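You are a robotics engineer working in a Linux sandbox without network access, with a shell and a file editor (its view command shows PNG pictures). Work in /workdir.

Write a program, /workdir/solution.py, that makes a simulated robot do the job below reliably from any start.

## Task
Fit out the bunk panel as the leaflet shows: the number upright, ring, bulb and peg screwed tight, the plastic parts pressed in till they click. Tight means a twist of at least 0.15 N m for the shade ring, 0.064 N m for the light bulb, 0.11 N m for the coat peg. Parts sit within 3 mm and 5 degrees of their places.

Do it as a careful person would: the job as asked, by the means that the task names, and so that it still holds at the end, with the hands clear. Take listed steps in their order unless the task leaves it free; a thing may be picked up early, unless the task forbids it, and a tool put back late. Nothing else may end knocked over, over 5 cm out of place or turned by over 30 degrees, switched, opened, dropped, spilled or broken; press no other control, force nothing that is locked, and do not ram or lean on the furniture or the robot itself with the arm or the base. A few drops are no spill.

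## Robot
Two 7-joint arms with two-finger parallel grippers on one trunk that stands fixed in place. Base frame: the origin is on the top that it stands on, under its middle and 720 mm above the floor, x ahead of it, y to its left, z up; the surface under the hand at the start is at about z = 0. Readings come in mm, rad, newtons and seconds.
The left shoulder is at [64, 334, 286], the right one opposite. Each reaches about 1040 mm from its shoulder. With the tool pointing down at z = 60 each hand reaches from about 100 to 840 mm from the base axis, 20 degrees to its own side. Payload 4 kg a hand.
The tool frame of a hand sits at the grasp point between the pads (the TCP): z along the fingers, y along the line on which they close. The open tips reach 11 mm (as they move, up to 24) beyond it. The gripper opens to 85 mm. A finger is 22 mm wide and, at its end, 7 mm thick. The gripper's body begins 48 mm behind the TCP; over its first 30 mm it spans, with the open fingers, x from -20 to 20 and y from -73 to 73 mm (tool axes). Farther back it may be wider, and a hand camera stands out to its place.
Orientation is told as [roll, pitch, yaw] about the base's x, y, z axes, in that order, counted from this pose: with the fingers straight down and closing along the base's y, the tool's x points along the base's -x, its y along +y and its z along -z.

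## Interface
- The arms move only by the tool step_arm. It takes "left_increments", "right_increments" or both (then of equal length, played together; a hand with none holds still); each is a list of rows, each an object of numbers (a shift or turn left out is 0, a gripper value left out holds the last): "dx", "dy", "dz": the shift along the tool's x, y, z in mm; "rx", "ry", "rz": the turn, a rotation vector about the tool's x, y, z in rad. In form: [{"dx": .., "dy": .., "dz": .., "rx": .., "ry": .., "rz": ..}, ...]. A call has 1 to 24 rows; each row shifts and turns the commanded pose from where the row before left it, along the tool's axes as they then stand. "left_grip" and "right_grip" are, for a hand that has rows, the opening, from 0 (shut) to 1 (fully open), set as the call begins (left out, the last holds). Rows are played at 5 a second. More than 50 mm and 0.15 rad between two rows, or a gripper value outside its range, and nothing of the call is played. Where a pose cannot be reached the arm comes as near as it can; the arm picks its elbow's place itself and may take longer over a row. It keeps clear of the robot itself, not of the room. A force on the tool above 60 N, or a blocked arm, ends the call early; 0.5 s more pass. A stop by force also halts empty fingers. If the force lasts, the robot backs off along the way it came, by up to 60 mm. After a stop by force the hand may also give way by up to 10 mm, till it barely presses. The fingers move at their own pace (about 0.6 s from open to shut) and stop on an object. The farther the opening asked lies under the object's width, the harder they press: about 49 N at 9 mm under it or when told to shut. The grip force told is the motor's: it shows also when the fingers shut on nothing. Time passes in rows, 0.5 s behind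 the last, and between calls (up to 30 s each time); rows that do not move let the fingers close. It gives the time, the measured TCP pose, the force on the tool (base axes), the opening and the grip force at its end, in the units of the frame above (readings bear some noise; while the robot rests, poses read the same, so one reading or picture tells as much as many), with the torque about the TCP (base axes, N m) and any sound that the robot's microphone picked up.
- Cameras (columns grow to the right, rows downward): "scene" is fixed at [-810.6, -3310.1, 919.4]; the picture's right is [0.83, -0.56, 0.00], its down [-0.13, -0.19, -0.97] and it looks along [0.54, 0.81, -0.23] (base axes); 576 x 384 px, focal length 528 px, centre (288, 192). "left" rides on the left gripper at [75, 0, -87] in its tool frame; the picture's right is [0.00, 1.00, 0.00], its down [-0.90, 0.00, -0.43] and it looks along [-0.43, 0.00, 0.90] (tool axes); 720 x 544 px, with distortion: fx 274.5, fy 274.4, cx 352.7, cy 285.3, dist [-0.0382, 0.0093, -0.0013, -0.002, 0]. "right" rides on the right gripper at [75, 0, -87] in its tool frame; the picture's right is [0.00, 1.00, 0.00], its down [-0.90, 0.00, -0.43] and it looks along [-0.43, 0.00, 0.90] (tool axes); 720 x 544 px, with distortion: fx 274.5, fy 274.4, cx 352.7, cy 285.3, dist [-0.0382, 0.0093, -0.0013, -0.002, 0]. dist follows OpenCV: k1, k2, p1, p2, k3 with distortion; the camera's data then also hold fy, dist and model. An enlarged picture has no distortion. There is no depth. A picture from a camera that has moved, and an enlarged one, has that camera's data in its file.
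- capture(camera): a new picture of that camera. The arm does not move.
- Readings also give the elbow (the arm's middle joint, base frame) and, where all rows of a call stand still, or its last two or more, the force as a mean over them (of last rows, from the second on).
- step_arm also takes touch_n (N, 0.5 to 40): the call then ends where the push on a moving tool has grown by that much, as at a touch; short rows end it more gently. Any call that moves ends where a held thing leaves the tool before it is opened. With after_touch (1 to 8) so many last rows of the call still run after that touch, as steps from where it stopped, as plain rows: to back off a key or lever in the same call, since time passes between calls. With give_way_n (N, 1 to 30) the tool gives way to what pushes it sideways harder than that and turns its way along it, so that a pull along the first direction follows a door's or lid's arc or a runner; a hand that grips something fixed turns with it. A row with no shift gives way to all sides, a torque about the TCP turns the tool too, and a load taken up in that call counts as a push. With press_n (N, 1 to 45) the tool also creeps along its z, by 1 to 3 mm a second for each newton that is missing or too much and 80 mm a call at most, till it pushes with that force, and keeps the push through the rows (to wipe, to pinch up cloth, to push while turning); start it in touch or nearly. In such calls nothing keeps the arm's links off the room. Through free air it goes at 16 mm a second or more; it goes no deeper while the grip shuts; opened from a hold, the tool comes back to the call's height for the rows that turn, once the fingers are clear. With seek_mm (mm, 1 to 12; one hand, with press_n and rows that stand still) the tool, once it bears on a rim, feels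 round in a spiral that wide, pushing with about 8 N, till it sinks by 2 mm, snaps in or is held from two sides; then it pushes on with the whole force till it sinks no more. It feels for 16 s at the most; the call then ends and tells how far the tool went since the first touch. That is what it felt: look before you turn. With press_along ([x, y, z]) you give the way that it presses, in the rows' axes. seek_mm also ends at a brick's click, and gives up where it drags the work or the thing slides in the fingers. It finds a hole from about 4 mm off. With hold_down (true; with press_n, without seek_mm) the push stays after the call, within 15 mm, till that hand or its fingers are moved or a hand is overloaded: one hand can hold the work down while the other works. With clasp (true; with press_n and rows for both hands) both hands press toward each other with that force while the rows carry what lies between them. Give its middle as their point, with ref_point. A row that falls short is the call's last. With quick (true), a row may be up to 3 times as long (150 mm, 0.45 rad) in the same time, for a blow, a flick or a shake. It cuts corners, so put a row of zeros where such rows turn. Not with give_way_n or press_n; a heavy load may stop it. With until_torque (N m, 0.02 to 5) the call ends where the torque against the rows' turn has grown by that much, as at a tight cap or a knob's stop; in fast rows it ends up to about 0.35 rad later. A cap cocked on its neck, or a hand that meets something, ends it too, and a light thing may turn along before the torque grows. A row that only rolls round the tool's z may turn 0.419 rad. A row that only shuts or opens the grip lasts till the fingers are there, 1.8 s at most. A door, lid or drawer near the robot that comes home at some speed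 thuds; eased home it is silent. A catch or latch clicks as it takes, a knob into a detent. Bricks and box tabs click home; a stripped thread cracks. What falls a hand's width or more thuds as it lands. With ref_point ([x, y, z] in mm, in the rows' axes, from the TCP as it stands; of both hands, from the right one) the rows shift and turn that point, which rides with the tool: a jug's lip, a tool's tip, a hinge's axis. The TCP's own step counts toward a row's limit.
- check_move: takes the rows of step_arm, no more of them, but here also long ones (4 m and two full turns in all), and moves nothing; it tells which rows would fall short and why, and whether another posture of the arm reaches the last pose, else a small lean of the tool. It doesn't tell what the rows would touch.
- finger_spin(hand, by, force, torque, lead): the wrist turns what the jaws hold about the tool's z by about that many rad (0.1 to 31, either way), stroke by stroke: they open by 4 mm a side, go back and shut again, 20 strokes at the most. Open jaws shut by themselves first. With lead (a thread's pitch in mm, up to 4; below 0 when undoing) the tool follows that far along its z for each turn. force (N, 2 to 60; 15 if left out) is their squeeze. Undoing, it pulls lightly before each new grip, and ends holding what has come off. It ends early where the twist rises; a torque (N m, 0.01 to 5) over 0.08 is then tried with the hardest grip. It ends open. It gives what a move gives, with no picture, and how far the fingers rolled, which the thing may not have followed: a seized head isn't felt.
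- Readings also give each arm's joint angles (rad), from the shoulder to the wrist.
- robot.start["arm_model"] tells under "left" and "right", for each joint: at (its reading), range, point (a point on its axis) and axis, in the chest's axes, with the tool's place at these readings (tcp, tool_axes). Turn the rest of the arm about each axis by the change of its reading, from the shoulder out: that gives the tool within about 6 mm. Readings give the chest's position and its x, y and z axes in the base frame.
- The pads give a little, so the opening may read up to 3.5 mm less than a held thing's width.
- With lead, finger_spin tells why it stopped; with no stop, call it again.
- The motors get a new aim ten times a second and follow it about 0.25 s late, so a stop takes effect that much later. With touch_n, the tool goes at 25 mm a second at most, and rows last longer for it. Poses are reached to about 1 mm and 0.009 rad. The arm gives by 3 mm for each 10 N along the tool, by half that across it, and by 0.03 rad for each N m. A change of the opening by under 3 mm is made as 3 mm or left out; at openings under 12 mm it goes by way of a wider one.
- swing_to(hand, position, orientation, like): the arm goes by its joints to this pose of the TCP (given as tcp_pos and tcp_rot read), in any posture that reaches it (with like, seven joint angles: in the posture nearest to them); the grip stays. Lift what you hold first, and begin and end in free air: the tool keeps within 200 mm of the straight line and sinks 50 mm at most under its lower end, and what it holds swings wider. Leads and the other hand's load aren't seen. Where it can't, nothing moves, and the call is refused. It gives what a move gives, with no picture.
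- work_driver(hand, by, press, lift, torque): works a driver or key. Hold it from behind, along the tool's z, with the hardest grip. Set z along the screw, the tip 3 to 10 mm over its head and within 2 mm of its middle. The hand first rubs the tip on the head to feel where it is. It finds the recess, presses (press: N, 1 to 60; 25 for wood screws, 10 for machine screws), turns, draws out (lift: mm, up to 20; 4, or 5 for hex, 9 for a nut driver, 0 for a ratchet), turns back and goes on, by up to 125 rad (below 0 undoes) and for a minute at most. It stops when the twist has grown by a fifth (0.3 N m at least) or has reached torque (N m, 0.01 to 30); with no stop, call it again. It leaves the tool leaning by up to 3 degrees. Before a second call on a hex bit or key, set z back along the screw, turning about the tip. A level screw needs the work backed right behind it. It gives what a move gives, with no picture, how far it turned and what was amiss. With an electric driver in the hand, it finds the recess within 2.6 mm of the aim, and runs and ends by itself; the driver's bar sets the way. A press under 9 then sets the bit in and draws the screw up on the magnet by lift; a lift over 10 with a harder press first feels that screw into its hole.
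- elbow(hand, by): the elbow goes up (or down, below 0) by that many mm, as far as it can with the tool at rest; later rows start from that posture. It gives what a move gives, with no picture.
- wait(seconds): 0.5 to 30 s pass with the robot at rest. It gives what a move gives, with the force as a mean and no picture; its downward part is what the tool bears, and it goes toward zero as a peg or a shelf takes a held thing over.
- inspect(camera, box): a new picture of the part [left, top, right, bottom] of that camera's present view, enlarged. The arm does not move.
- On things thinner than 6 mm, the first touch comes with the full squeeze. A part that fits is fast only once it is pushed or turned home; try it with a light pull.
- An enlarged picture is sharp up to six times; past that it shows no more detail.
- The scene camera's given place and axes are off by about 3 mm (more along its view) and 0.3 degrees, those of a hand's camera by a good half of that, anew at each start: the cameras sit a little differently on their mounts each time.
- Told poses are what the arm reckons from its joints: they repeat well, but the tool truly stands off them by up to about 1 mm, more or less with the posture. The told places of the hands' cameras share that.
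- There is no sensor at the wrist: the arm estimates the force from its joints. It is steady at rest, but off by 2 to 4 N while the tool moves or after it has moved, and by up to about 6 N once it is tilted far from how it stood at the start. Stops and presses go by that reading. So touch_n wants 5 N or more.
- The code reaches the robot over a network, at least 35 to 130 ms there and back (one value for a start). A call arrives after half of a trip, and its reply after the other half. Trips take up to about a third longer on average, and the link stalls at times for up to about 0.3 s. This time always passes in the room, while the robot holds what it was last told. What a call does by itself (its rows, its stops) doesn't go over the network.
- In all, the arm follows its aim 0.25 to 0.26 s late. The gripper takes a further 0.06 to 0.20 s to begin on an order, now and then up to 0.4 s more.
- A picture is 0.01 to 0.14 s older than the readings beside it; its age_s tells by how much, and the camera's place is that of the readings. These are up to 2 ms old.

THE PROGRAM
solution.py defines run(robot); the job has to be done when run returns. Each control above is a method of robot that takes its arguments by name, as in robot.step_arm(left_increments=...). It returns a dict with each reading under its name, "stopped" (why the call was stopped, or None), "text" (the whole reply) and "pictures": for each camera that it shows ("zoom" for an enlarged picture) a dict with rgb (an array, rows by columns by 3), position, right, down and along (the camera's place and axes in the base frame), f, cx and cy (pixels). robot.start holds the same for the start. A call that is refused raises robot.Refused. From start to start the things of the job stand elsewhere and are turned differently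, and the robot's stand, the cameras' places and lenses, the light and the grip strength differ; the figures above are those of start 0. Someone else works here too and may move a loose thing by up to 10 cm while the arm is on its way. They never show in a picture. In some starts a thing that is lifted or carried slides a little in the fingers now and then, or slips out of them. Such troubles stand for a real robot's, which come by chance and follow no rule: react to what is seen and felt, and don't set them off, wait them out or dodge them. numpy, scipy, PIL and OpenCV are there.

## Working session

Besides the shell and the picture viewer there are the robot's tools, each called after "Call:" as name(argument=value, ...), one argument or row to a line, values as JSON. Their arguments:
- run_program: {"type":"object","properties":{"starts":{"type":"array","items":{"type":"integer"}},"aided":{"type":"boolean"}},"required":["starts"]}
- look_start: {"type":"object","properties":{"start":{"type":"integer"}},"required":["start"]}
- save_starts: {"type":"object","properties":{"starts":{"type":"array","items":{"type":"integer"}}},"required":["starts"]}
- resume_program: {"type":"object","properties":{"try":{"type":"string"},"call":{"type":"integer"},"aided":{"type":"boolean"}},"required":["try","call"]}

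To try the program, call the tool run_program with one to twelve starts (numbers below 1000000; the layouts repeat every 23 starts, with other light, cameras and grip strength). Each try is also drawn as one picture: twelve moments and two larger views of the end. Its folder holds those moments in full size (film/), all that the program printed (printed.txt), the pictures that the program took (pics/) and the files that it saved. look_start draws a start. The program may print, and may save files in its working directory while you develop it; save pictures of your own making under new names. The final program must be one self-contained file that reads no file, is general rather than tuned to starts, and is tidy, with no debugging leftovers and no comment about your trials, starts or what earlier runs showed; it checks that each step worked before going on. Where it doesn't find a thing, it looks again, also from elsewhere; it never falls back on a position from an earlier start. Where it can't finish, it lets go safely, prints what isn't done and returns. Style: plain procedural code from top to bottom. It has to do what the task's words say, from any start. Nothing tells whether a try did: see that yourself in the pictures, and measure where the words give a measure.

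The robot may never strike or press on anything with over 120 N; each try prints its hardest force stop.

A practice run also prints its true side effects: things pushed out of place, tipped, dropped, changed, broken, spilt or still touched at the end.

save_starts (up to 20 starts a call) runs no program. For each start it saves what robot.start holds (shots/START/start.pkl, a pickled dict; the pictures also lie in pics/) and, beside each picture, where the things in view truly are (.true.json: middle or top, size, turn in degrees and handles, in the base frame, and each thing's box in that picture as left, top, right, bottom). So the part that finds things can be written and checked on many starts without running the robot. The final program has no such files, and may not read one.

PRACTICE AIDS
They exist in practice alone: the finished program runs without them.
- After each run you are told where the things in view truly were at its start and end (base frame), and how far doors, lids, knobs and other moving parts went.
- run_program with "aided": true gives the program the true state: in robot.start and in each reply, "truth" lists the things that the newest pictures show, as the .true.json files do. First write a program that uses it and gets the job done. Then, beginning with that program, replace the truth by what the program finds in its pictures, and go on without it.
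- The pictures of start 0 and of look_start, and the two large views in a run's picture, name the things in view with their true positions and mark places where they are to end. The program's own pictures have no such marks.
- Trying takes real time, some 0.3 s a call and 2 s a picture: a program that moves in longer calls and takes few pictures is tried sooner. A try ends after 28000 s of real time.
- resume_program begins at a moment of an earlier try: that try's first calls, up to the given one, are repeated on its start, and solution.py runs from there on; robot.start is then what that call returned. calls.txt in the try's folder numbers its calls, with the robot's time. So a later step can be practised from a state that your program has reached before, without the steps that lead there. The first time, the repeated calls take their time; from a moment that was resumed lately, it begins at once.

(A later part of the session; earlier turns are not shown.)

```bash
cd /workdir; ls; wc -l src/*.py; cat mk.sh; ls runs | tail -20
```

```text
dev
log.txt
mk.sh
pics
runs
shots
solution.py
src
start0
summ.py
summ.txt
v
   90 src/a_head.py
  160 src/b_shapes.py
  182 src/c_vision.py
  191 src/c_wfind.py
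  142 src/d_kin.py
  277 src/e_travel.py
  229 src/f_look.py
  218 src/g_plan.py
  320 src/h_handle.py
  231 src/i_fit.py
 2040 total
#!/bin/bash
cd /workdir; cat src/*.py dev/log.py "$@" > solution.py; python3 -c "import solution"
021_start54
021_start55
021_start56
021_start57
022_start3
023_start58
023_start59
023_start60
023_start61
023_start62
023_start63
023_start64
023_start65
023_start66
023_start67
023_start68
023_start69
025_start0
026_start0
027_start0
```

```bash
cd /workdir; cat src/a_head.py src/b_shapes.py src/c_vision.py
```

```text
"""Fit out the bunk panel as the leaflet shows.

Lengths are in mm and angles in rad. A pose is a 4 x 4 matrix in the base frame.
Each part is modelled by convex solids and is found by matching that model to pictures from the
hand cameras. A part is stood upright where needed, taken from above and measured in the fingers
before it is pressed or screwed home.
"""
from functools import lru_cache
from itertools import islice, product
from types import SimpleNamespace

import cv2
import numpy as np
from scipy.optimize import least_squares
from scipy.spatial import ConvexHull
from scipy.spatial.distance import cdist
from scipy.spatial.transform import Rotation

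X, Y, Z = np.eye(3)
HANDS = ("left", "right")


class Trouble(Exception):
    """A step did not go as planned."""


# ---------------------------------------------------------------- poses

def shift(x=0.0, y=0.0, z=0.0):
    pose = np.eye(4)
    pose[:3, 3] = x, y, z
    return pose


def turn(axis, angle=1.0):
    pose = np.eye(4)
    pose[:3, :3] = cv2.Rodrigues(np.asarray(axis, float) * angle)[0]
    return pose


def about(point, rotation):
    """The same rotation, but about this point."""
    return shift(*point) @ rotation @ shift(*-point)


def inverse(pose):
    return np.linalg.inv(pose)


def apply(pose, points):
    return np.asarray(points, float) @ pose[:3, :3].T + pose[:3, 3]


def unit(vector):
    return vector / np.maximum(np.linalg.norm(vector, axis=-1, keepdims=True), 1e-9)


def rotation_between(a, b):
    """The rotation vector, in the axes of a, that turns pose a into pose b."""
    return Rotation.from_matrix(a[:3, :3].T @ b[:3, :3]).as_rotvec()


def distance(a, b):
    return float(np.linalg.norm(a[:3, 3] - b[:3, 3]))


def angle_between(a, b):
    return float(np.arccos(np.clip((np.sum(a[:3, :3] * b[:3, :3]) - 1) / 2, -1, 1)))


def heading_of(pose):
    return np.arctan2(pose[1, 0], pose[0, 0])


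def between(a, b, share):
    """The pose part of the way along the straight move from a to b."""
    return shift(*((b[:3, 3] - a[:3, 3]) * share)) @ a @ turn(rotation_between(a, b), share)


def wrap(angle):
    return (angle + np.pi) % (2 * np.pi) - np.pi


def nudge(step):
    """A pose from a shift and a rotation vector."""
    return shift(*step[:3]) @ turn(step[3:])


DOWN = turn(Y, np.pi)


# ---------------------------------------------------------------- shapes

def box(length, width, low, high, x=0.0, y=0.0):
    return np.array([[x + i * length / 2, y + j * width / 2, z]
                     for i in (-1, 1) for j in (-1, 1) for z in (low, high)])


def plug(length, width, high):
    """A box with a lead-in chamfer at its foot."""
    return np.vstack([box(length, width, 1.5, high), box(length - 3, width - 3, 0, 1.5)])


def circle(radius, z, x=0.0, y=0.0, corners=32):
    angles = np.arange(corners) * 2 * np.pi / corners
    return np.column_stack([x + radius * np.cos(angles), y + radius * np.sin(angles), np.full(corners, z)])


def lathe(*profile):
    return np.vstack([circle(radius, z) for radius, z in profile])


def rectangle(length, width, z, x=0.0, y=0.0):
    return box(length, width, z, z, x, y)[[0, 4, 6, 2]]


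def plate(outline, thickness, across):
    """An upright plate from its outline; it is thin along the axis numbered `across`."""
    return np.vstack([np.insert(np.array(outline, float), across, side * thickness / 2, axis=1) for side in (-1, 1)])


def solid(points):
    hull = ConvexHull(points)
    return SimpleNamespace(points=hull.points[hull.vertices], planes=np.unique(hull.equations.round(5), axis=0))


def creases(points):
    """The edges of a convex solid: both ends and the normals of both faces."""
    hull = ConvexHull(points)
    normals = hull.equations[:, :3]
    for i, neighbours in enumerate(hull.neighbors):
        for corner, j in enumerate(neighbours):
            if i < j and normals[i] @ normals[j] < 0.9999:
                yield *hull.points[np.delete(hull.simplices[i], corner)], normals[i], normals[j]


def lying(corners, middle, axis, angle):
    """A body turned over by this angle, resting on the level with its middle over the origin."""
    pose = turn(axis, angle)
    x, y, _ = apply(pose, middle)
    return shift(-x, -y, -apply(pose, corners)[:, 2].min()) @ pose


def stable_rests(corners, middle, symmetry):
    """The ways in which a body can lie on a level top."""
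    angles, rests = np.radians(np.arange(360)), []
    for axis in (Y,) if symmetry >= 4 else (Y, X):
        ups = Rotation.from_rotvec(-angles[:, None] * axis).apply(Z)
        height = ((middle - corners) @ ups.T).max(axis=0)
        lowest = np.all([height <= np.roll(height, i) for i in range(-10, 11)], axis=0)
        for i in np.flatnonzero(lowest):
            if (symmetry == 1 or i <= 180) and (axis is Y or i % 180):
                rests.append(lying(corners, middle, axis, angles[i]))
    return rests


def shape(colour, symmetry, solids, marks=(), holes=(), spacing=1.5):
    """A model from convex solids, with outlines of marks and holes on its level faces.

    `symmetry` tells how many times in a full turn about its z it looks the same.
    """
    edges = [edge for points in solids for edge in creases(points)]
    for line in (*marks, *holes):
        normal = Z if line[0, 2] > 0 else -Z
        edges += [(a, b, normal, normal) for a, b in zip(line, np.roll(line, 1, axis=0))]
    samples = []
    for a, b, first, second in edges:
        count = max(1, int(np.linalg.norm(b - a) / spacing) - 1)
        samples += [(a + (b - a) * t, unit(b - a), first, second) for t in np.arange(1, count + 1) / (count + 1)]
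    corners = np.vstack(solids)
    middle = np.average([points.mean(axis=0) for points in solids], axis=0,
                        weights=[ConvexHull(points).volume for points in solids])
    return SimpleNamespace(colour=colour, symmetry=symmetry, solids=[solid(points) for points in solids],
                           holes=list(holes), edges=np.array(samples), corners=corners, middle=middle,
                           radius=np.linalg.norm(corners - middle, axis=1).max(),
                           rests=stable_rests(corners, middle, symmetry))


ROUND = 24
PANEL_TOP = 24.0
LAMP_AT, TILE_AT, FRAME_AT, STUD_AT = (-98.0, 46.0), (-28.0, 50.0), (72.0, 48.0), (0.0, -78.0)
SLOT_X, SLOT_Y, BAY_PITCH = 85.0, -54.0, 29.0
MODULES = ("orange module", "blue module", "black module")
BRACKETS = ("left bracket", "right bracket")

MODULE_BODY = np.vstack([box(24, 32, 1.5, 28.5), box(21, 29, 0, 30)])
END_FOR_END = shift(z=30) @ turn(Y, np.pi)
GLOBE_AT = 53.5 * Z
GLOBE = [(22.5 * np.cos(a), GLOBE_AT[2] + 22.5 * np.sin(a)) for a in np.radians(np.arange(-78, 79, 13))]
SEVEN = np.array([[-9.4, 12.4, 23], [9.5, 12.4, 23], [9.5, 8.1, 23], [0.5, -12.6, 23], [-5.6, -12.6, 23],
                  [3.2, 7.4, 23], [-9.4, 7.4, 23]])
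BRACKET = shape("brown", 1, [
    plug(9, 40, 15),
    plate([(-30, 15), (13, 15), (13, 71), (3, 71), (-30, 27)], 9, 0),
    plate([(13, 15), (23, 15), (23, 43), (13, 43)], 9, 0),
    plate([(23, 15), (34, 15), (34, 71), (23, 71)], 9, 0)])

SHAPES = {
    "leaflet": shape("paper", 2, [plate([(-96, 0), (96, 0), (0, 265)], 420, 0)], spacing=8.0),
    "panel": shape("pine", 1, [box(300, 200, 0, PANEL_TOP), lathe((3, 24), (3, 36)) + [*STUD_AT, 0]], spacing=3.0, holes=[
        rectangle(28.6, 28.6, PANEL_TOP, *LAMP_AT), rectangle(28.6, 28.6, PANEL_TOP, *TILE_AT),
        rectangle(92.6, 42.6, PANEL_TOP, *FRAME_AT), rectangle(9.6, 40.6, PANEL_TOP, -SLOT_X, SLOT_Y),
        rectangle(9.6, 40.6, PANEL_TOP, SLOT_X, SLOT_Y)]),
    "block": shape("tan", 2, [box(244, 144, 0, 18)], spacing=4.0),
    "ledge": shape("teal", 2, [
        plate([(-115, 28), (115, 28), (115, 58), (105, 68), (-105, 68), (-115, 58)], 9, 1),
        box(160, 9, 0, 28), box(25, 9, 0, 28, -102.5), box(25, 9, 0, 28, 102.5)], spacing=3.0),
    **{name: BRACKET for name in BRACKETS},
    "cover": shape("white", 2, [np.vstack([box(114, 58, 0, 11), box(112, 56, 0, 12)])], spacing=2.0,
                   holes=[rectangle(83.6, 33.6, 12)]),
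    "frame": shape("grey", 2, [plug(92, 42, 14), box(108, 54, 14, 17)], spacing=2.0,
                   holes=[rectangle(24.6, 32.6, 17, i * BAY_PITCH) for i in (-1, 0, 1)]),
    "shade": shape("green", ROUND, [lathe((28.3, 0), (29.4, 13))], marks=[circle(13.4, 0), circle(27.3, 13)],
                   holes=[circle(13.4, 2)]),
    "tile": shape("red", 4, [plug(28, 28, 12), box(35.5, 35.5, 12.3, 22.7)]),
    "holder": shape("black", 4, [plug(28, 28, 14), lathe((24, 14), (24, 21), (23, 22)),
                                 lathe((13, 22), (13, 46.8), (11.8, 48))], marks=[circle(9, 48)]),
    **{name: shape(name.split()[0], 2, [MODULE_BODY]) for name in MODULES},
    "stand": shape("pine", 4, [box(48, 48, 0, 22)], holes=[rectangle(15.3, 15.3, 22)]),
    "bulb": shape("white", ROUND, [lathe((3, 0), (6.7, 3.3), (6.7, 20.8)), lathe((8.3, 20.8), (18.3, 42)),
                                   lathe(*GLOBE, (0.5, 76))], spacing=3.0),
    "ring": shape("white", ROUND, [lathe((18.6, 0), (18.6, 22))], holes=[circle(13.3, 22)]),
    "peg": shape("brown", ROUND, [lathe((11, 0), (11, 14), (8.3, 23)),
                                  lathe((8.3, 23), (15, 27), (15, 37), (12, 40))]),
}
SHAPES["bulb"].rests = [shift(z=4)] + [lying(SHAPES["bulb"].corners, SHAPES["bulb"].middle, Y, np.radians(angle))
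                                       for angle in (71, 98)]
for slim in (BRACKET, SHAPES["ledge"]):
    slim.rests = [np.eye(4)] + [rest for rest in slim.rests if abs(rest[2, 2]) < 0.9]
for fixed in ("leaflet", "panel", "block", "stand"):
    SHAPES[fixed].rests = [np.eye(4)]

MAST = [lathe((51, 0), (51, 55)), box(90, 76, 50, 90), box(210, 58, 85, 110, -31),
        np.vstack([circle(18, 105), circle(30, 780, -170)])]
COLUMNS = [lathe(*profile) + [60, y, 0] for y in (-330, 330) for profile in (((48, 0), (48, 200)), ((50, 170), (85, 250), (85, 340)))]
FIXTURES = shape(None, 1, MAST + COLUMNS, spacing=100.0)


def tip_reach(gap):
    """How far the finger tips stand out beyond the TCP at this opening."""
    return 11 + 57.15 * (np.sqrt(1 - ((gap / 2 - 5.3) / 57.15) ** 2) - 0.759)


def gripper_solids(gap):
    """The pads, fingers, links and palm in the tool's frame."""
    tip, half = tip_reach(gap), gap / 2
    right = [box(22, 7.5, tip - 38, tip, 0, half + 3.5), box(15, 8, tip - 45, tip - 6, 0, half + 11),
             np.vstack([box(40, 38, tip - 48, tip - 40, 0, half + 15), box(40, 66, -76, -75, 0, 38)])]
    return [solid(points * [1, side, 1]) for points in right for side in (-1, 1)] + [solid(box(32, 64, -76, -49))]


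# ---------------------------------------------------------------- pictures

def project(picture, points):
    local = (points - picture.pose[:3, 3]) @ picture.pose[:3, :3]
    return picture.f * local[..., :2] / np.maximum(local[..., 2:], 5.0) + picture.centre


def on_level(picture, pixel, height):
    """Where the ray through a pixel meets the level at this height."""
    ray = picture.pose[:3, :3] @ np.r_[(np.asarray(pixel) - picture.centre) / picture.f, 1.0]
    return picture.pose[:3, 3] + ray * (height - picture.pose[2, 3]) / min(ray[2], -0.05)


def camera_pose(data):
    pose = np.eye(4)
    pose[:3] = np.column_stack([data["right"], data["down"], data["along"], data["position"]])
    return pose


def lens_of(data):
    return SimpleNamespace(size=np.array(data["rgb"].shape[1::-1], float), f=data["f"],
                           centre=np.array([data["cx"], data["cy"]]))


def take_picture(job, hand, points=None, margin=0.0):
    """An undistorted picture from a hand: its whole view, or enlarged round these points."""
    lens = job.lenses[hand]
    size = lens.size
    low, high = np.zeros(2), size
    if points is not None:
        view = SimpleNamespace(pose=tool_pose(job, hand) @ job.mount[hand], f=lens.f, centre=lens.centre)
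        pixels = np.clip(project(view, np.vstack([points + s * margin * a for a in (X, Y) for s in (-1, 1)])), 0, size)
        half = size / 2 * np.clip(np.max(np.ptp(pixels, axis=0) / size) * 1.1, 0.18, 1)
        middle = np.clip((pixels.min(axis=0) + pixels.max(axis=0)) / 2, half, size - half)
        low, high = middle - half, middle + half
    data = job.robot.inspect(camera=hand, box=[int(v) for v in (*low, *high)])["pictures"]["zoom"]
    told = camera_pose(data)
    job.eyes.append(told[:3, 3])
    return SimpleNamespace(rgb=np.asarray(data["rgb"], np.float32), f=data["f"], told=told, hand=hand,
                           centre=np.array([data["cx"], data["cy"]]) - 0.5, pose=told @ job.camera_error[hand],
                           tool=told @ inverse(job.mount[hand]), gripper=gripper_solids(finger_gap(job, hand)),
                           colours=None)


def paint(mask, pixels, value):
    corners = cv2.convexHull(np.clip(pixels * 8, -1e6, 1e6).round().astype(np.int32))
    cv2.fillConvexPoly(mask, corners, value, shift=3)


def paint_solids(mask, picture, solids, pose, value):
    for body in solids:
        points = apply(pose, body.points)
        ahead = (points - picture.pose[:3, 3]) @ picture.pose[:3, 2] > 5
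        if ahead.sum() > 2:
            paint(mask, project(picture, points[ahead]), value)


# ---------------------------------------------------------------- measuring by edges

def hidden(eye, points, solids, pose, swell):
    """Which points these solids, grown by `swell` mm, hide from the eye."""
    eye, points = apply(inverse(pose), eye), apply(inverse(pose), points)
    result = np.zeros(len(points), bool)
    for body in solids:
        height = body.planes[:, :3] @ eye + body.planes[:, 3] - swell
        rate = (points - eye) @ body.planes[:, :3].T
        crossing = -height / np.where(np.abs(rate) < 1e-9, 1e-9, rate)
        enters = np.where(rate < 0, crossing, 0).max(axis=1)
        leaves = np.where(rate >= 0, crossing, 1).min(axis=1)
        result |= enters < np.minimum(leaves, 1)
    return result


def visible_edges(model, pose, picture, others):
    """Points on the model's edges that the picture shows, the edges' normals there, and weights."""
    points, along, first, second = model.edges.transpose(1, 0, 2)
    eye = picture.pose[:3, 3]
    sight = unit(apply(inverse(pose), eye) - points)
    facing_first, facing_second = np.sum(sight * first, axis=1), np.sum(sight * second, axis=1)
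    bend = np.sum(first * second, axis=1)
    outline, drawn = facing_first * facing_second < 0, bend > 0.99995
    inner = ((bend < 0.85) | drawn) & (facing_first > 0.1) & (facing_second > 0.1)
    chosen = np.flatnonzero(outline | inner)
    places = apply(pose, points[chosen])
    pixels = project(picture, places)
    keep = np.all((pixels > 6) & (pixels < np.array(picture.rgb.shape[1::-1]) - 6), axis=1)
    chosen, places = chosen[keep], places[keep]
    beside = apply(pose, points[chosen] + 0.3 * unit(first[chosen] + second[chosen]))
    keep = ~hidden(eye, beside, model.solids, pose, 0.0)
    keep &= ~hidden(eye, places, picture.gripper, picture.tool, 0.8)
    for other, other_pose in others:
        keep &= ~hidden(eye, beside, other.solids, other_pose, 0.1)
    chosen, places = chosen[keep], places[keep]
    tangent = unit(project(picture, apply(pose, points[chosen] + along[chosen])) - project(picture, places))
    return points[chosen], tangent[:, ::-1] * [1, -1], np.where(outline | drawn, 1.0, 0.5)[chosen]


def edge_strength(picture, pixels, normals, offsets):
    """The change of colour across each edge point, at these offsets along its normal."""
    def colours(across):
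        total = 0
        for along in (-3, -1.5, 0, 1.5, 3):
            at = (pixels + along * normals[:, ::-1] * [1, -1])[:, None] + across[:, None] * normals[:, None]
            total += cv2.remap(picture.rgb, at.astype(np.float32), None, cv2.INTER_LINEAR,
                               borderMode=cv2.BORDER_REPLICATE)
        return total / 5
    return np.linalg.norm(colours(offsets + 1.0) - colours(offsets - 1.0), axis=2)


def match_edges(model, pose, picture, others, reach):
    """Pair the model's visible edge points with the picture's edges within `reach` mm."""
    points, normals, weights = visible_edges(model, pose, picture, others)
    if len(points) < 5:
        return None
    places = apply(pose, points)
    pixels = project(picture, places)
    scale = picture.f / np.median((places - picture.pose[:3, 3]) @ picture.pose[:3, 2])
    span = max(reach * scale, 2.0)
    offsets = np.linspace(-span, span, 41)
    strength = edge_strength(picture, pixels, normals, offsets)
    before, here, after = strength[:, :-2], strength[:, 1:-1], strength[:, 2:]
    worth = ((here >= before) & (here > after)) * here / (here + 25) * np.exp(-2 * (offsets[1:-1] / span) ** 2)
    best = np.arange(len(points)), worth.argmax(axis=1)
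    fine = (after[best] - before[best]) / np.maximum(4 * here[best] - 2 * before[best] - 2 * after[best], 1e-6)
    found = offsets[1:-1][best[1]] + np.clip(fine, -0.5, 0.5) * (offsets[1] - offsets[0])
    clear = (worth[best] > 0) * here[best] ** 2 / (here[best] ** 2 + 10 ** 2)
    return SimpleNamespace(picture=picture, points=points, normals=normals, weights=weights, clear=clear, scale=scale,
                           span=span, strength=strength, level=np.sum(pixels * normals, axis=1), found=found)


def edge_shift(match, pose):
    """How many pixels each matched point moves along its normal when the model takes this pose."""
    return np.sum(project(match.picture, apply(pose, match.points)) * match.normals, axis=1) - match.level


def measure(model, pose, pictures, spread, others=(), axes=np.eye(4), reach=4.0):
    """Fit a model's edges to pictures.

    `spread` tells how far the given pose may be off, in shift and turn about these axes.
    Gives the pose and the share of the model's edges that the pictures bear out.
    """
    frame = axes.copy()
    frame[:3, 3] = apply(pose, model.middle)

    def posed(step):
        return frame @ nudge(step * spread) @ inverse(frame) @ pose

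    def linearised(step, within):
        matches = [m for m in (match_edges(model, posed(step), p, others, within) for p in pictures) if m]
        probes = [posed(step + 0.01 * e) for e in np.eye(6)]
        return matches, [np.column_stack([edge_shift(m, probe) for probe in probes]) / 0.01 for m in matches]

    step = np.zeros(6)
    matches, slopes = linearised(step, reach)
    random = np.random.default_rng(0)
    for width in (0.8, 0.4, 0.2, 0.1):
        trials = step + width * random.normal(size=(500, 6)) * np.linspace(0, 1, 500)[:, None] ** 0.3
        score = -0.003 * np.sum(trials ** 2, axis=1)
        for m, slope in zip(matches, slopes):
            soft = cv2.GaussianBlur(m.strength / (m.strength + 25), (0, 1), 0.3 + 2.5 * width)
            index = np.clip(np.rint(20 + 20 * trials @ slope.T / m.span), 0, 40).astype(int)
            score += soft[np.arange(len(soft)), index] @ m.weights / sum(k.weights.sum() for k in matches)
        step = trials[score.argmax()]
    agreement = 0.0
    for within in (reach / 2.5, 1.0, 0.8):
        matches, slopes = linearised(step, within)
        if not matches:
            return pose, 0.0
        slope = np.vstack([s / m.scale for m, s in zip(matches, slopes)])
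        wanted = np.concatenate([m.found / m.scale for m in matches])
        trust = np.concatenate([m.weights * m.clear for m in matches])
        noise = np.concatenate([np.full(len(m.found), max(0.3, 0.8 / m.scale, within / 3)) for m in matches])
        change = np.zeros(6)
        for _ in range(6):
            closeness = 1 / (1 + ((wanted - slope @ change) / noise) ** 2)
            weight = trust * closeness ** 2 / noise ** 2
            change = np.linalg.solve(slope.T * weight @ slope + np.eye(6), slope.T @ (weight * wanted) - step)
        step = step + change
        agreement = float(trust @ closeness / sum(m.weights.sum() for m in matches))
    return posed(step), agreement
```

```bash
cd /workdir; cat src/c_wfind.py src/d_kin.py
```

```text
# ---------------------------------------------------------------- finding by colour

TABLE_LOW, TABLE_HIGH = np.array([-70, -800]), np.array([760, 850])
TABLE_COLOUR = np.array([160, 195, 220], np.float32) / 255
HUE_SATURATION_VALUE = {
    "red": ((-20, 12), (0.15, 1), (0.2, 2)), "orange": ((16, 62), (0.4, 1), (0.4, 2)),
    "brown": ((5, 30), (0.25, 1), (0.08, 0.62)), "tan": ((15, 36), (0.3, 0.8), (0.3, 1.1)),
    "pine": ((31, 100), (0.1, 0.58), (0.3, 2)), "green": ((120, 165), (0.25, 1), (0.08, 0.8)),
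    "teal": ((162, 194), (0.3, 1), (0.12, 1.1)), "blue": ((212, 232), (0.45, 1), (0.2, 2)),
    "black": ((-30, 330), (0, 0.5), (0, 0.42)), "grey": ((-30, 330), (0, 0.19), (0.15, 0.92))}


def on_table(points):
    return bool(np.all((points[..., :2] > TABLE_LOW) & (points[..., :2] < TABLE_HIGH)))


def colour_masks(picture):
    """A mask for each colour, judged against the table nearby so that light and colour cast drop out."""
    rgb = cv2.GaussianBlur(picture.rgb, (0, 0), 0.8) + 1
    red, green, blue = rgb.transpose(2, 0, 1)
    tint = 1 - red / blue
    bluish = (tint > 0.07) & (tint < 0.45) & (green > red) & (green < 1.06 * blue) & (blue > 70)
    if bluish.mean() < 0.01:
        table = TABLE_COLOUR * 255
    else:
        usual = np.median(rgb[bluish], axis=0)
        alike = (bluish & (np.abs(tint / (1 - usual[0] / usual[2]) - 1) < 0.45)).astype(np.float32)[..., None]
        sums = cv2.blur(cv2.blur(np.dstack([rgb * alike, alike]), (61, 61)), (61, 61))
        table = (sums[..., :3] + 0.05 * usual) / (sums[..., 3:] + 0.05)
    hue, saturation, value = cv2.cvtColor(rgb / table * TABLE_COLOUR, cv2.COLOR_RGB2HSV).transpose(2, 0, 1)
    tones = (hue + 30) % 360 - 30, saturation, value
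    masks = {colour: np.all([(tone >= low) & (tone <= high) for tone, (low, high) in zip(tones, limits)], axis=0)
             for colour, limits in HUE_SATURATION_VALUE.items()}
    paleness = 1 - tint / (1 - table[..., 0] / table[..., 2])
    masks["white"] = (paleness > 0.45) & (saturation < 0.2) & (value > 0.8)
    paper = (paleness > 0.6) & (saturation < 0.2) & (value > 0.65)
    masks["paper"] = paper | (masks["pine"] & (cv2.blur(paper.astype(np.float32), (61, 61)) > 0.2))
    masks["table"] = (np.abs(hue - 207) < 18) & (np.abs(saturation - 0.27) < 0.15) & (value > 0.45)
    return masks


def free_view(picture, others):
    """The part of a picture that neither the robot nor these things hide."""
    mask = np.ones(picture.rgb.shape[:2], np.uint8)
    paint_solids(mask, picture, picture.gripper, picture.tool, 0)
    mask = cv2.erode(mask, np.ones((7, 7)))
    for model, pose in [(FIXTURES, np.eye(4)), *others]:
        paint_solids(mask, picture, model.solids, pose, 0)
    return cv2.erode(mask, np.ones((3, 3))) > 0


def coloured_view(picture, model, free):
    """The model's colour in a picture, at a size that just shows the model's shape."""
    if picture.colours is None:
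        picture.colours = colour_masks(picture)
    size = min(1.0, 30 * picture.pose[2, 3] / (picture.f * model.radius))
    coloured, free = (cv2.resize(mask.astype(np.float32), None, fx=size, fy=size, interpolation=cv2.INTER_AREA)
                      for mask in (picture.colours[model.colour] & free, free))
    return SimpleNamespace(pose=picture.pose, f=picture.f * size, centre=(picture.centre + 0.5) * size - 0.5,
                           coloured=coloured, free=free)


def colour_contrast(model, pose, views):
    """How much more of the model's colour there is within its outline than just round it."""
    total, seen = 0.0, 0.0
    for view in views:
        corners = apply(pose, model.corners)
        if ((corners - view.pose[:3, 3]) @ view.pose[:3, 2]).min() < -0.5 * model.radius:
            continue
        pixels = project(view, corners)
        low = np.maximum(pixels.min(axis=0) - 5, 0).astype(int)
        high = np.minimum(pixels.max(axis=0) + 6, view.free.shape[::-1]).astype(int)
        if np.any(high - low < 8):
            continue
        window = SimpleNamespace(pose=view.pose, f=view.f, centre=view.centre - low)
        inside = np.zeros((high - low)[::-1], np.uint8)
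        paint_solids(inside, window, model.solids, pose, 1)
        around = cv2.dilate(inside, np.ones((7, 7))) - inside
        whole = inside.sum()
        for hole in model.holes if pose[2, 2] > 0.9 else ():
            paint(inside, project(window, apply(pose, hole)), 0)
        coloured, free = (image[low[1]:high[1], low[0]:high[0]] for image in (view.coloured, view.free))
        shown = np.vdot(free, inside)
        weight = shown / (inside.sum() + 1) * np.sqrt(whole)
        total += weight * (np.vdot(coloured, inside) / (shown + 1) - np.vdot(coloured, around) / (np.vdot(free, around) + 1))
        seen += weight
    return total / (seen + 5)


def coloured_spots(model, views, height):
    """Places on the table where a view shows a patch of the model's colour, the likeliest first."""
    spots = []
    for view in views:
        patches = cv2.morphologyEx((view.coloured > 0.5).astype(np.uint8), cv2.MORPH_CLOSE, np.ones((3, 3)))
        _, _, stats, middles = cv2.connectedComponentsWithStats(patches)
        for area, middle in zip(stats[1:, cv2.CC_STAT_AREA], middles[1:]):
            spot = on_level(view, middle, height)
            share = area * (np.linalg.norm(spot - view.pose[:3, 3]) / view.f / model.radius) ** 2
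            if area > 15 and 0.08 < share < 9 and on_table(spot):
                spots.append((abs(np.log(share / 1.5)), spot[:2]))
    chosen = []
    for _, spot in sorted(spots, key=lambda entry: entry[0]):
        if all(np.linalg.norm(spot - other) > 0.4 * model.radius for other in chosen):
            chosen.append(spot)
    return chosen[:30]


def climb(model, pose, views, shifts=(X, Y), turns=(Z,)):
    """Shift and turn a model along and about these axes till its outline suits the colours best."""
    best = colour_contrast(model, pose, views)
    for step in model.radius * np.array([0.25, 0.1, 0.04]):
        for _ in range(8):
            moves = [shift(*(sign * step * axis)) for axis in shifts for sign in (-1, 1)]
            moves += [about(apply(pose, model.middle), turn(axis, sign * step / model.radius))
                      for axis in turns for sign in (-1, 1)]
            scores = [colour_contrast(model, change @ pose, views) for change in moves]
            if max(scores) <= best:
                break
            best, pose = max(scores), moves[np.argmax(scores)] @ pose
    return pose, best


def best_turned(model, rest, spot, views):
    """The model in this rest at this spot, turned the way that suits the colours best."""
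    span = 2 * np.pi / (model.symmetry if abs(rest[2, 2]) > 0.99 else 1)
    poses = [shift(*spot) @ turn(Z, yaw) @ rest for yaw in np.arange(0, span - 0.01, np.pi / 8)]
    return max(((pose, colour_contrast(model, pose, views)) for pose in poses), key=lambda entry: entry[1])


def colour_views(model, pictures, others, level=0.0):
    masked = [(other, pose) for other, pose in others
              if other.colour == model.colour or (other.radius > 130 and (level == 0 or other.colour == "paper"))]
    return [coloured_view(picture, model, free_view(picture, masked)) for picture in pictures]


def leading(entries, count):
    """The pairs of pose and score that score highest."""
    return sorted(entries, key=lambda entry: -entry[1])[:count]


def search(model, pictures, others, spots=None, level=0.0):
    """Search pictures for a model that rests at this level. Gives its pose, or None, and a score."""
    views = colour_views(model, pictures, others, level)
    if spots is None:
        spots = coloured_spots(model, views, level + min(model.middle[2], 25))
    guesses = [leading([best_turned(model, rest, (*spot, level), views) for rest in model.rests], 1)[0]
               for spot in spots]
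    best, best_score = None, 0.0
    for lead, lead_contrast in leading([climb(model, pose, views) for pose, _ in leading(guesses, 8)], 4):
        if lead_contrast < 1.2 * best_score:
            break
        spot = (*apply(lead, model.middle)[:2], level)
        for rest in model.rests:
            pose, contrast = climb(model, best_turned(model, rest, spot, views)[0], views)
            if contrast < 0.6 * lead_contrast:
                continue
            slack = 0.04 * model.radius + 2
            spread = np.array([slack, slack, 1.0, 0.003, 0.003, 2 * slack / model.radius])
            for yaw in np.arange(4) * np.pi / 2:
                guess = about(apply(pose, model.middle), turn(Z, yaw)) @ pose
                if colour_contrast(model, guess, views) < 0.75 * contrast:
                    continue
                found, agreement = measure(model, guess, pictures, spread, others, reach=slack)
                score = colour_contrast(model, found, views) * agreement * (1.0 if found[2, 2] > 0.9 else 0.85)
                if score > best_score and on_table(apply(found, model.corners)):
                    best, best_score = found, score
                if model.symmetry >= 4 and abs(rest[2, 2]) > 0.99:
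                    break
    return best, best_score


def search_in_space(model, pictures, others, guesses):
    """Search views from several sides for a model that may lie at any height and slant, or near these guesses.

    Gives its pose and a score.
    """
    views, trials, found = colour_views(model, pictures, others, level=1.0), [], []
    for level in (0, 12, 24, 40, 60):
        for spot, rest in product(coloured_spots(model, views, level + min(model.middle[2], 25))[:4], model.rests):
            trials.append(best_turned(model, rest, (*spot, level), views))
    leads = [entry for rest in model.rests
             for entry in leading([trial for trial in trials if np.allclose(trial[0][2, :3], rest[2, :3])], 3)]
    leads = leading([climb(model, pose, views, (X, Y, Z), (X, Y, Z)) for pose, _ in leads], 5)
    for pose in [pose for pose, _ in leads] + guesses:
        for slack in (3.0, 1.5):
            spread = slack * np.r_[np.ones(3), np.full(3, 1.5 / model.radius)]
            pose, agreement = measure(model, pose, pictures, spread, others, reach=2 * slack)
        found.append((pose, agreement * colour_contrast(model, pose, views)))
    return leading(found, 1)[0]

# ---------------------------------------------------------------- the arms

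UPPER_ARM, FOREARM, HAND_LENGTH = 420.8, 314.3, 309.5
JOINT_LOW = np.array([-2.9, -2.1, -2.9, 0.45, -2.8, -1.9, -2.75])
JOINT_HIGH = np.array([2.9, 2.1, 2.9, 2.45, 2.8, 1.9, 2.75])
JOINT_STOP = np.array([3.03, 2.18, 3.03, 2.52, 3.03, 2.02, 3.03])


def joint_signs(job, hand):
    """The arms mirror each other; these signs make every joint turn the same way."""
    s = np.sign(job.arms[hand]["axis"][0][2])
    return np.array([s, 1, -s, 1, -s, 1, -s])


def shoulder(job, hand):
    return np.array([*job.arms[hand]["point"][0][:2], 0.0]) + job.chest


def forward(job, hand, joints):
    """The elbow's place and the tool's pose at these joint angles."""
    a = joints * joint_signs(job, hand)
    elbow = shift(*shoulder(job, hand)) @ turn(Z, a[0]) @ turn(Y, a[1]) @ shift(z=UPPER_ARM)
    wrist = elbow @ turn(Z, a[2]) @ turn(Y, a[3]) @ shift(z=FOREARM)
    return elbow[:3, 3], wrist @ turn(Z, a[4]) @ turn(Y, a[5]) @ turn(Z, a[6] + np.pi) @ shift(z=HAND_LENGTH)


def posture(job, hand, tool, near=None):
    """Joint angles, elbow up, that reach the tool pose well within the joints' ranges, or None.

    Of the wrist's two ways, that is taken which is nearer to the posture `near`, or else less twisted.
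    """
    x, y, z = apply(tool, [0, 0, -HAND_LENGTH]) - shoulder(job, hand)
    reach = np.hypot(x, y)
    cosine = (reach ** 2 + z ** 2 - UPPER_ARM ** 2 - FOREARM ** 2) / (2 * UPPER_ARM * FOREARM)
    if abs(cosine) > 1 or reach < 150:
        return None
    heading, bend = np.arctan2(y, x), np.arccos(cosine)
    lean = np.arctan2(reach, z) - np.arctan2(FOREARM * np.sin(bend), UPPER_ARM + FOREARM * cosine)
    rest = turn(Y, -lean - bend) @ turn(Z, -heading) @ tool
    least, ways = np.arctan(rest[1, 2] * rest[0, 2] / (rest[0, 2] ** 2 + 1e-9)), []
    for twist in (least, wrap(least + np.pi)):
        local = turn(Z, -twist) @ rest
        pitch = np.arctan2(local[0, 2], local[2, 2])
        roll = wrap(np.arctan2(local[1, 0], local[1, 1]) + np.pi)
        joints = np.array([heading, lean, 0, bend, twist, pitch, roll]) * joint_signs(job, hand)
        if np.all((joints > JOINT_LOW) & (joints < JOINT_HIGH)):
            if near is None:
                return joints
            ways.append(joints)
    return min(ways, key=lambda joints: np.linalg.norm(joints - near), default=None)


def follow(job, hand, joints, goal, elbow_up=False):
    """The joint angles that a straight move to this pose leads to, or None if it meets a joint's limit."""
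    def offset(joints):
        tool, droop = forward(job, hand, joints)[1], np.clip(joints[2], -0.22, 0.22) - joints[2]
        return np.r_[(goal - tool)[:3, 3] / 300, tool[:3, :3] @ rotation_between(tool, goal), droop * elbow_up]

    for _ in range(30):
        error = offset(joints)
        if np.linalg.norm(error) < 0.005:
            return joints
        slopes = np.column_stack([error - offset(joints + 1e-3 * e) for e in np.eye(7)]) / 1e-3
        step = slopes.T @ np.linalg.solve(slopes @ slopes.T + 1e-3 * np.eye(7), error)
        joints = joints + step * min(1.0, 0.15 / np.abs(step).max())
        if np.any(np.abs(joints) > JOINT_STOP):
            return None
    return None


def call(job, control, **arguments):
    """Work one of the robot's controls and keep its readings."""
    reply = getattr(job.robot, control)(**arguments)
    job.readings.update(reply)
    if job.at_work in CLICKING and any(sound in str(reply.get("heard")) for sound in ("snap", "click")):
        job.fast.add(job.at_work)
    return reply


def through(reply, hand):
    """Make sure that a move was not stopped."""
    if reply["stopped"]:
        raise Trouble(f"the {hand} arm did not get through ({reply['stopped']})")


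def tool_pose(job, hand):
    pose = shift(*job.readings[hand + "_tcp_pos"])
    pose[:3, :3] = Rotation.from_euler("xyz", job.readings[hand + "_tcp_rot"]).as_matrix()
    return pose @ DOWN


def joints_now(job, hand):
    return np.array(job.readings[hand + "_joint angles"])


def finger_gap(job, hand):
    return job.readings[hand + "_finger_gap"]


def rows_between(start, goal, pace):
    """Rows for a straight move, each at most `pace` mm long."""
    way, rotation = goal[:3, 3] - start[:3, 3], rotation_between(start, goal)
    count = int(max(1, np.ceil(np.linalg.norm(way) / pace), np.ceil(np.linalg.norm(rotation) / 0.12)))
    rows = []
    for i in range(count):
        axes = (start @ turn(rotation, i / count))[:3, :3]
        values = np.r_[axes.T @ way, rotation] / count
        rows.append(dict(zip(("dx", "dy", "dz", "rx", "ry", "rz"), values.tolist())))
    return rows


def play(job, hand, rows, opening=None, **options):
    """Play rows on one hand, with the fingers set to `opening` mm. Gives the last reply."""
    if opening is not None:
        options[hand + "_grip"] = float(np.clip(opening / 85, 0, 1))
    for i in range(0, len(rows), 24):
        reply = call(job, "step_arm", **{hand + "_increments": rows[i:i + 24]}, **options)
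        if reply["stopped"]:
            break
    return reply


def move(job, hand, goal, pace=35.0, **options):
    return play(job, hand, rows_between(tool_pose(job, hand), goal, pace), **options)


def set_fingers(job, hand, opening):
    return play(job, hand, [{}] * 3, opening)


def swing(job, hand, joints):
    """Go by the joints into this posture. Tells whether the robot found a way."""
    goal = forward(job, hand, joints)[1]
    angles = Rotation.from_matrix((goal @ DOWN)[:3, :3]).as_euler("xyz")
    try:
        reply = call(job, "swing_to", hand=hand, position=goal[:3, 3].tolist(), orientation=angles.tolist(),
                     like=joints.tolist())
    except job.robot.Refused:
        return False
    through(reply, hand)
    return True
```

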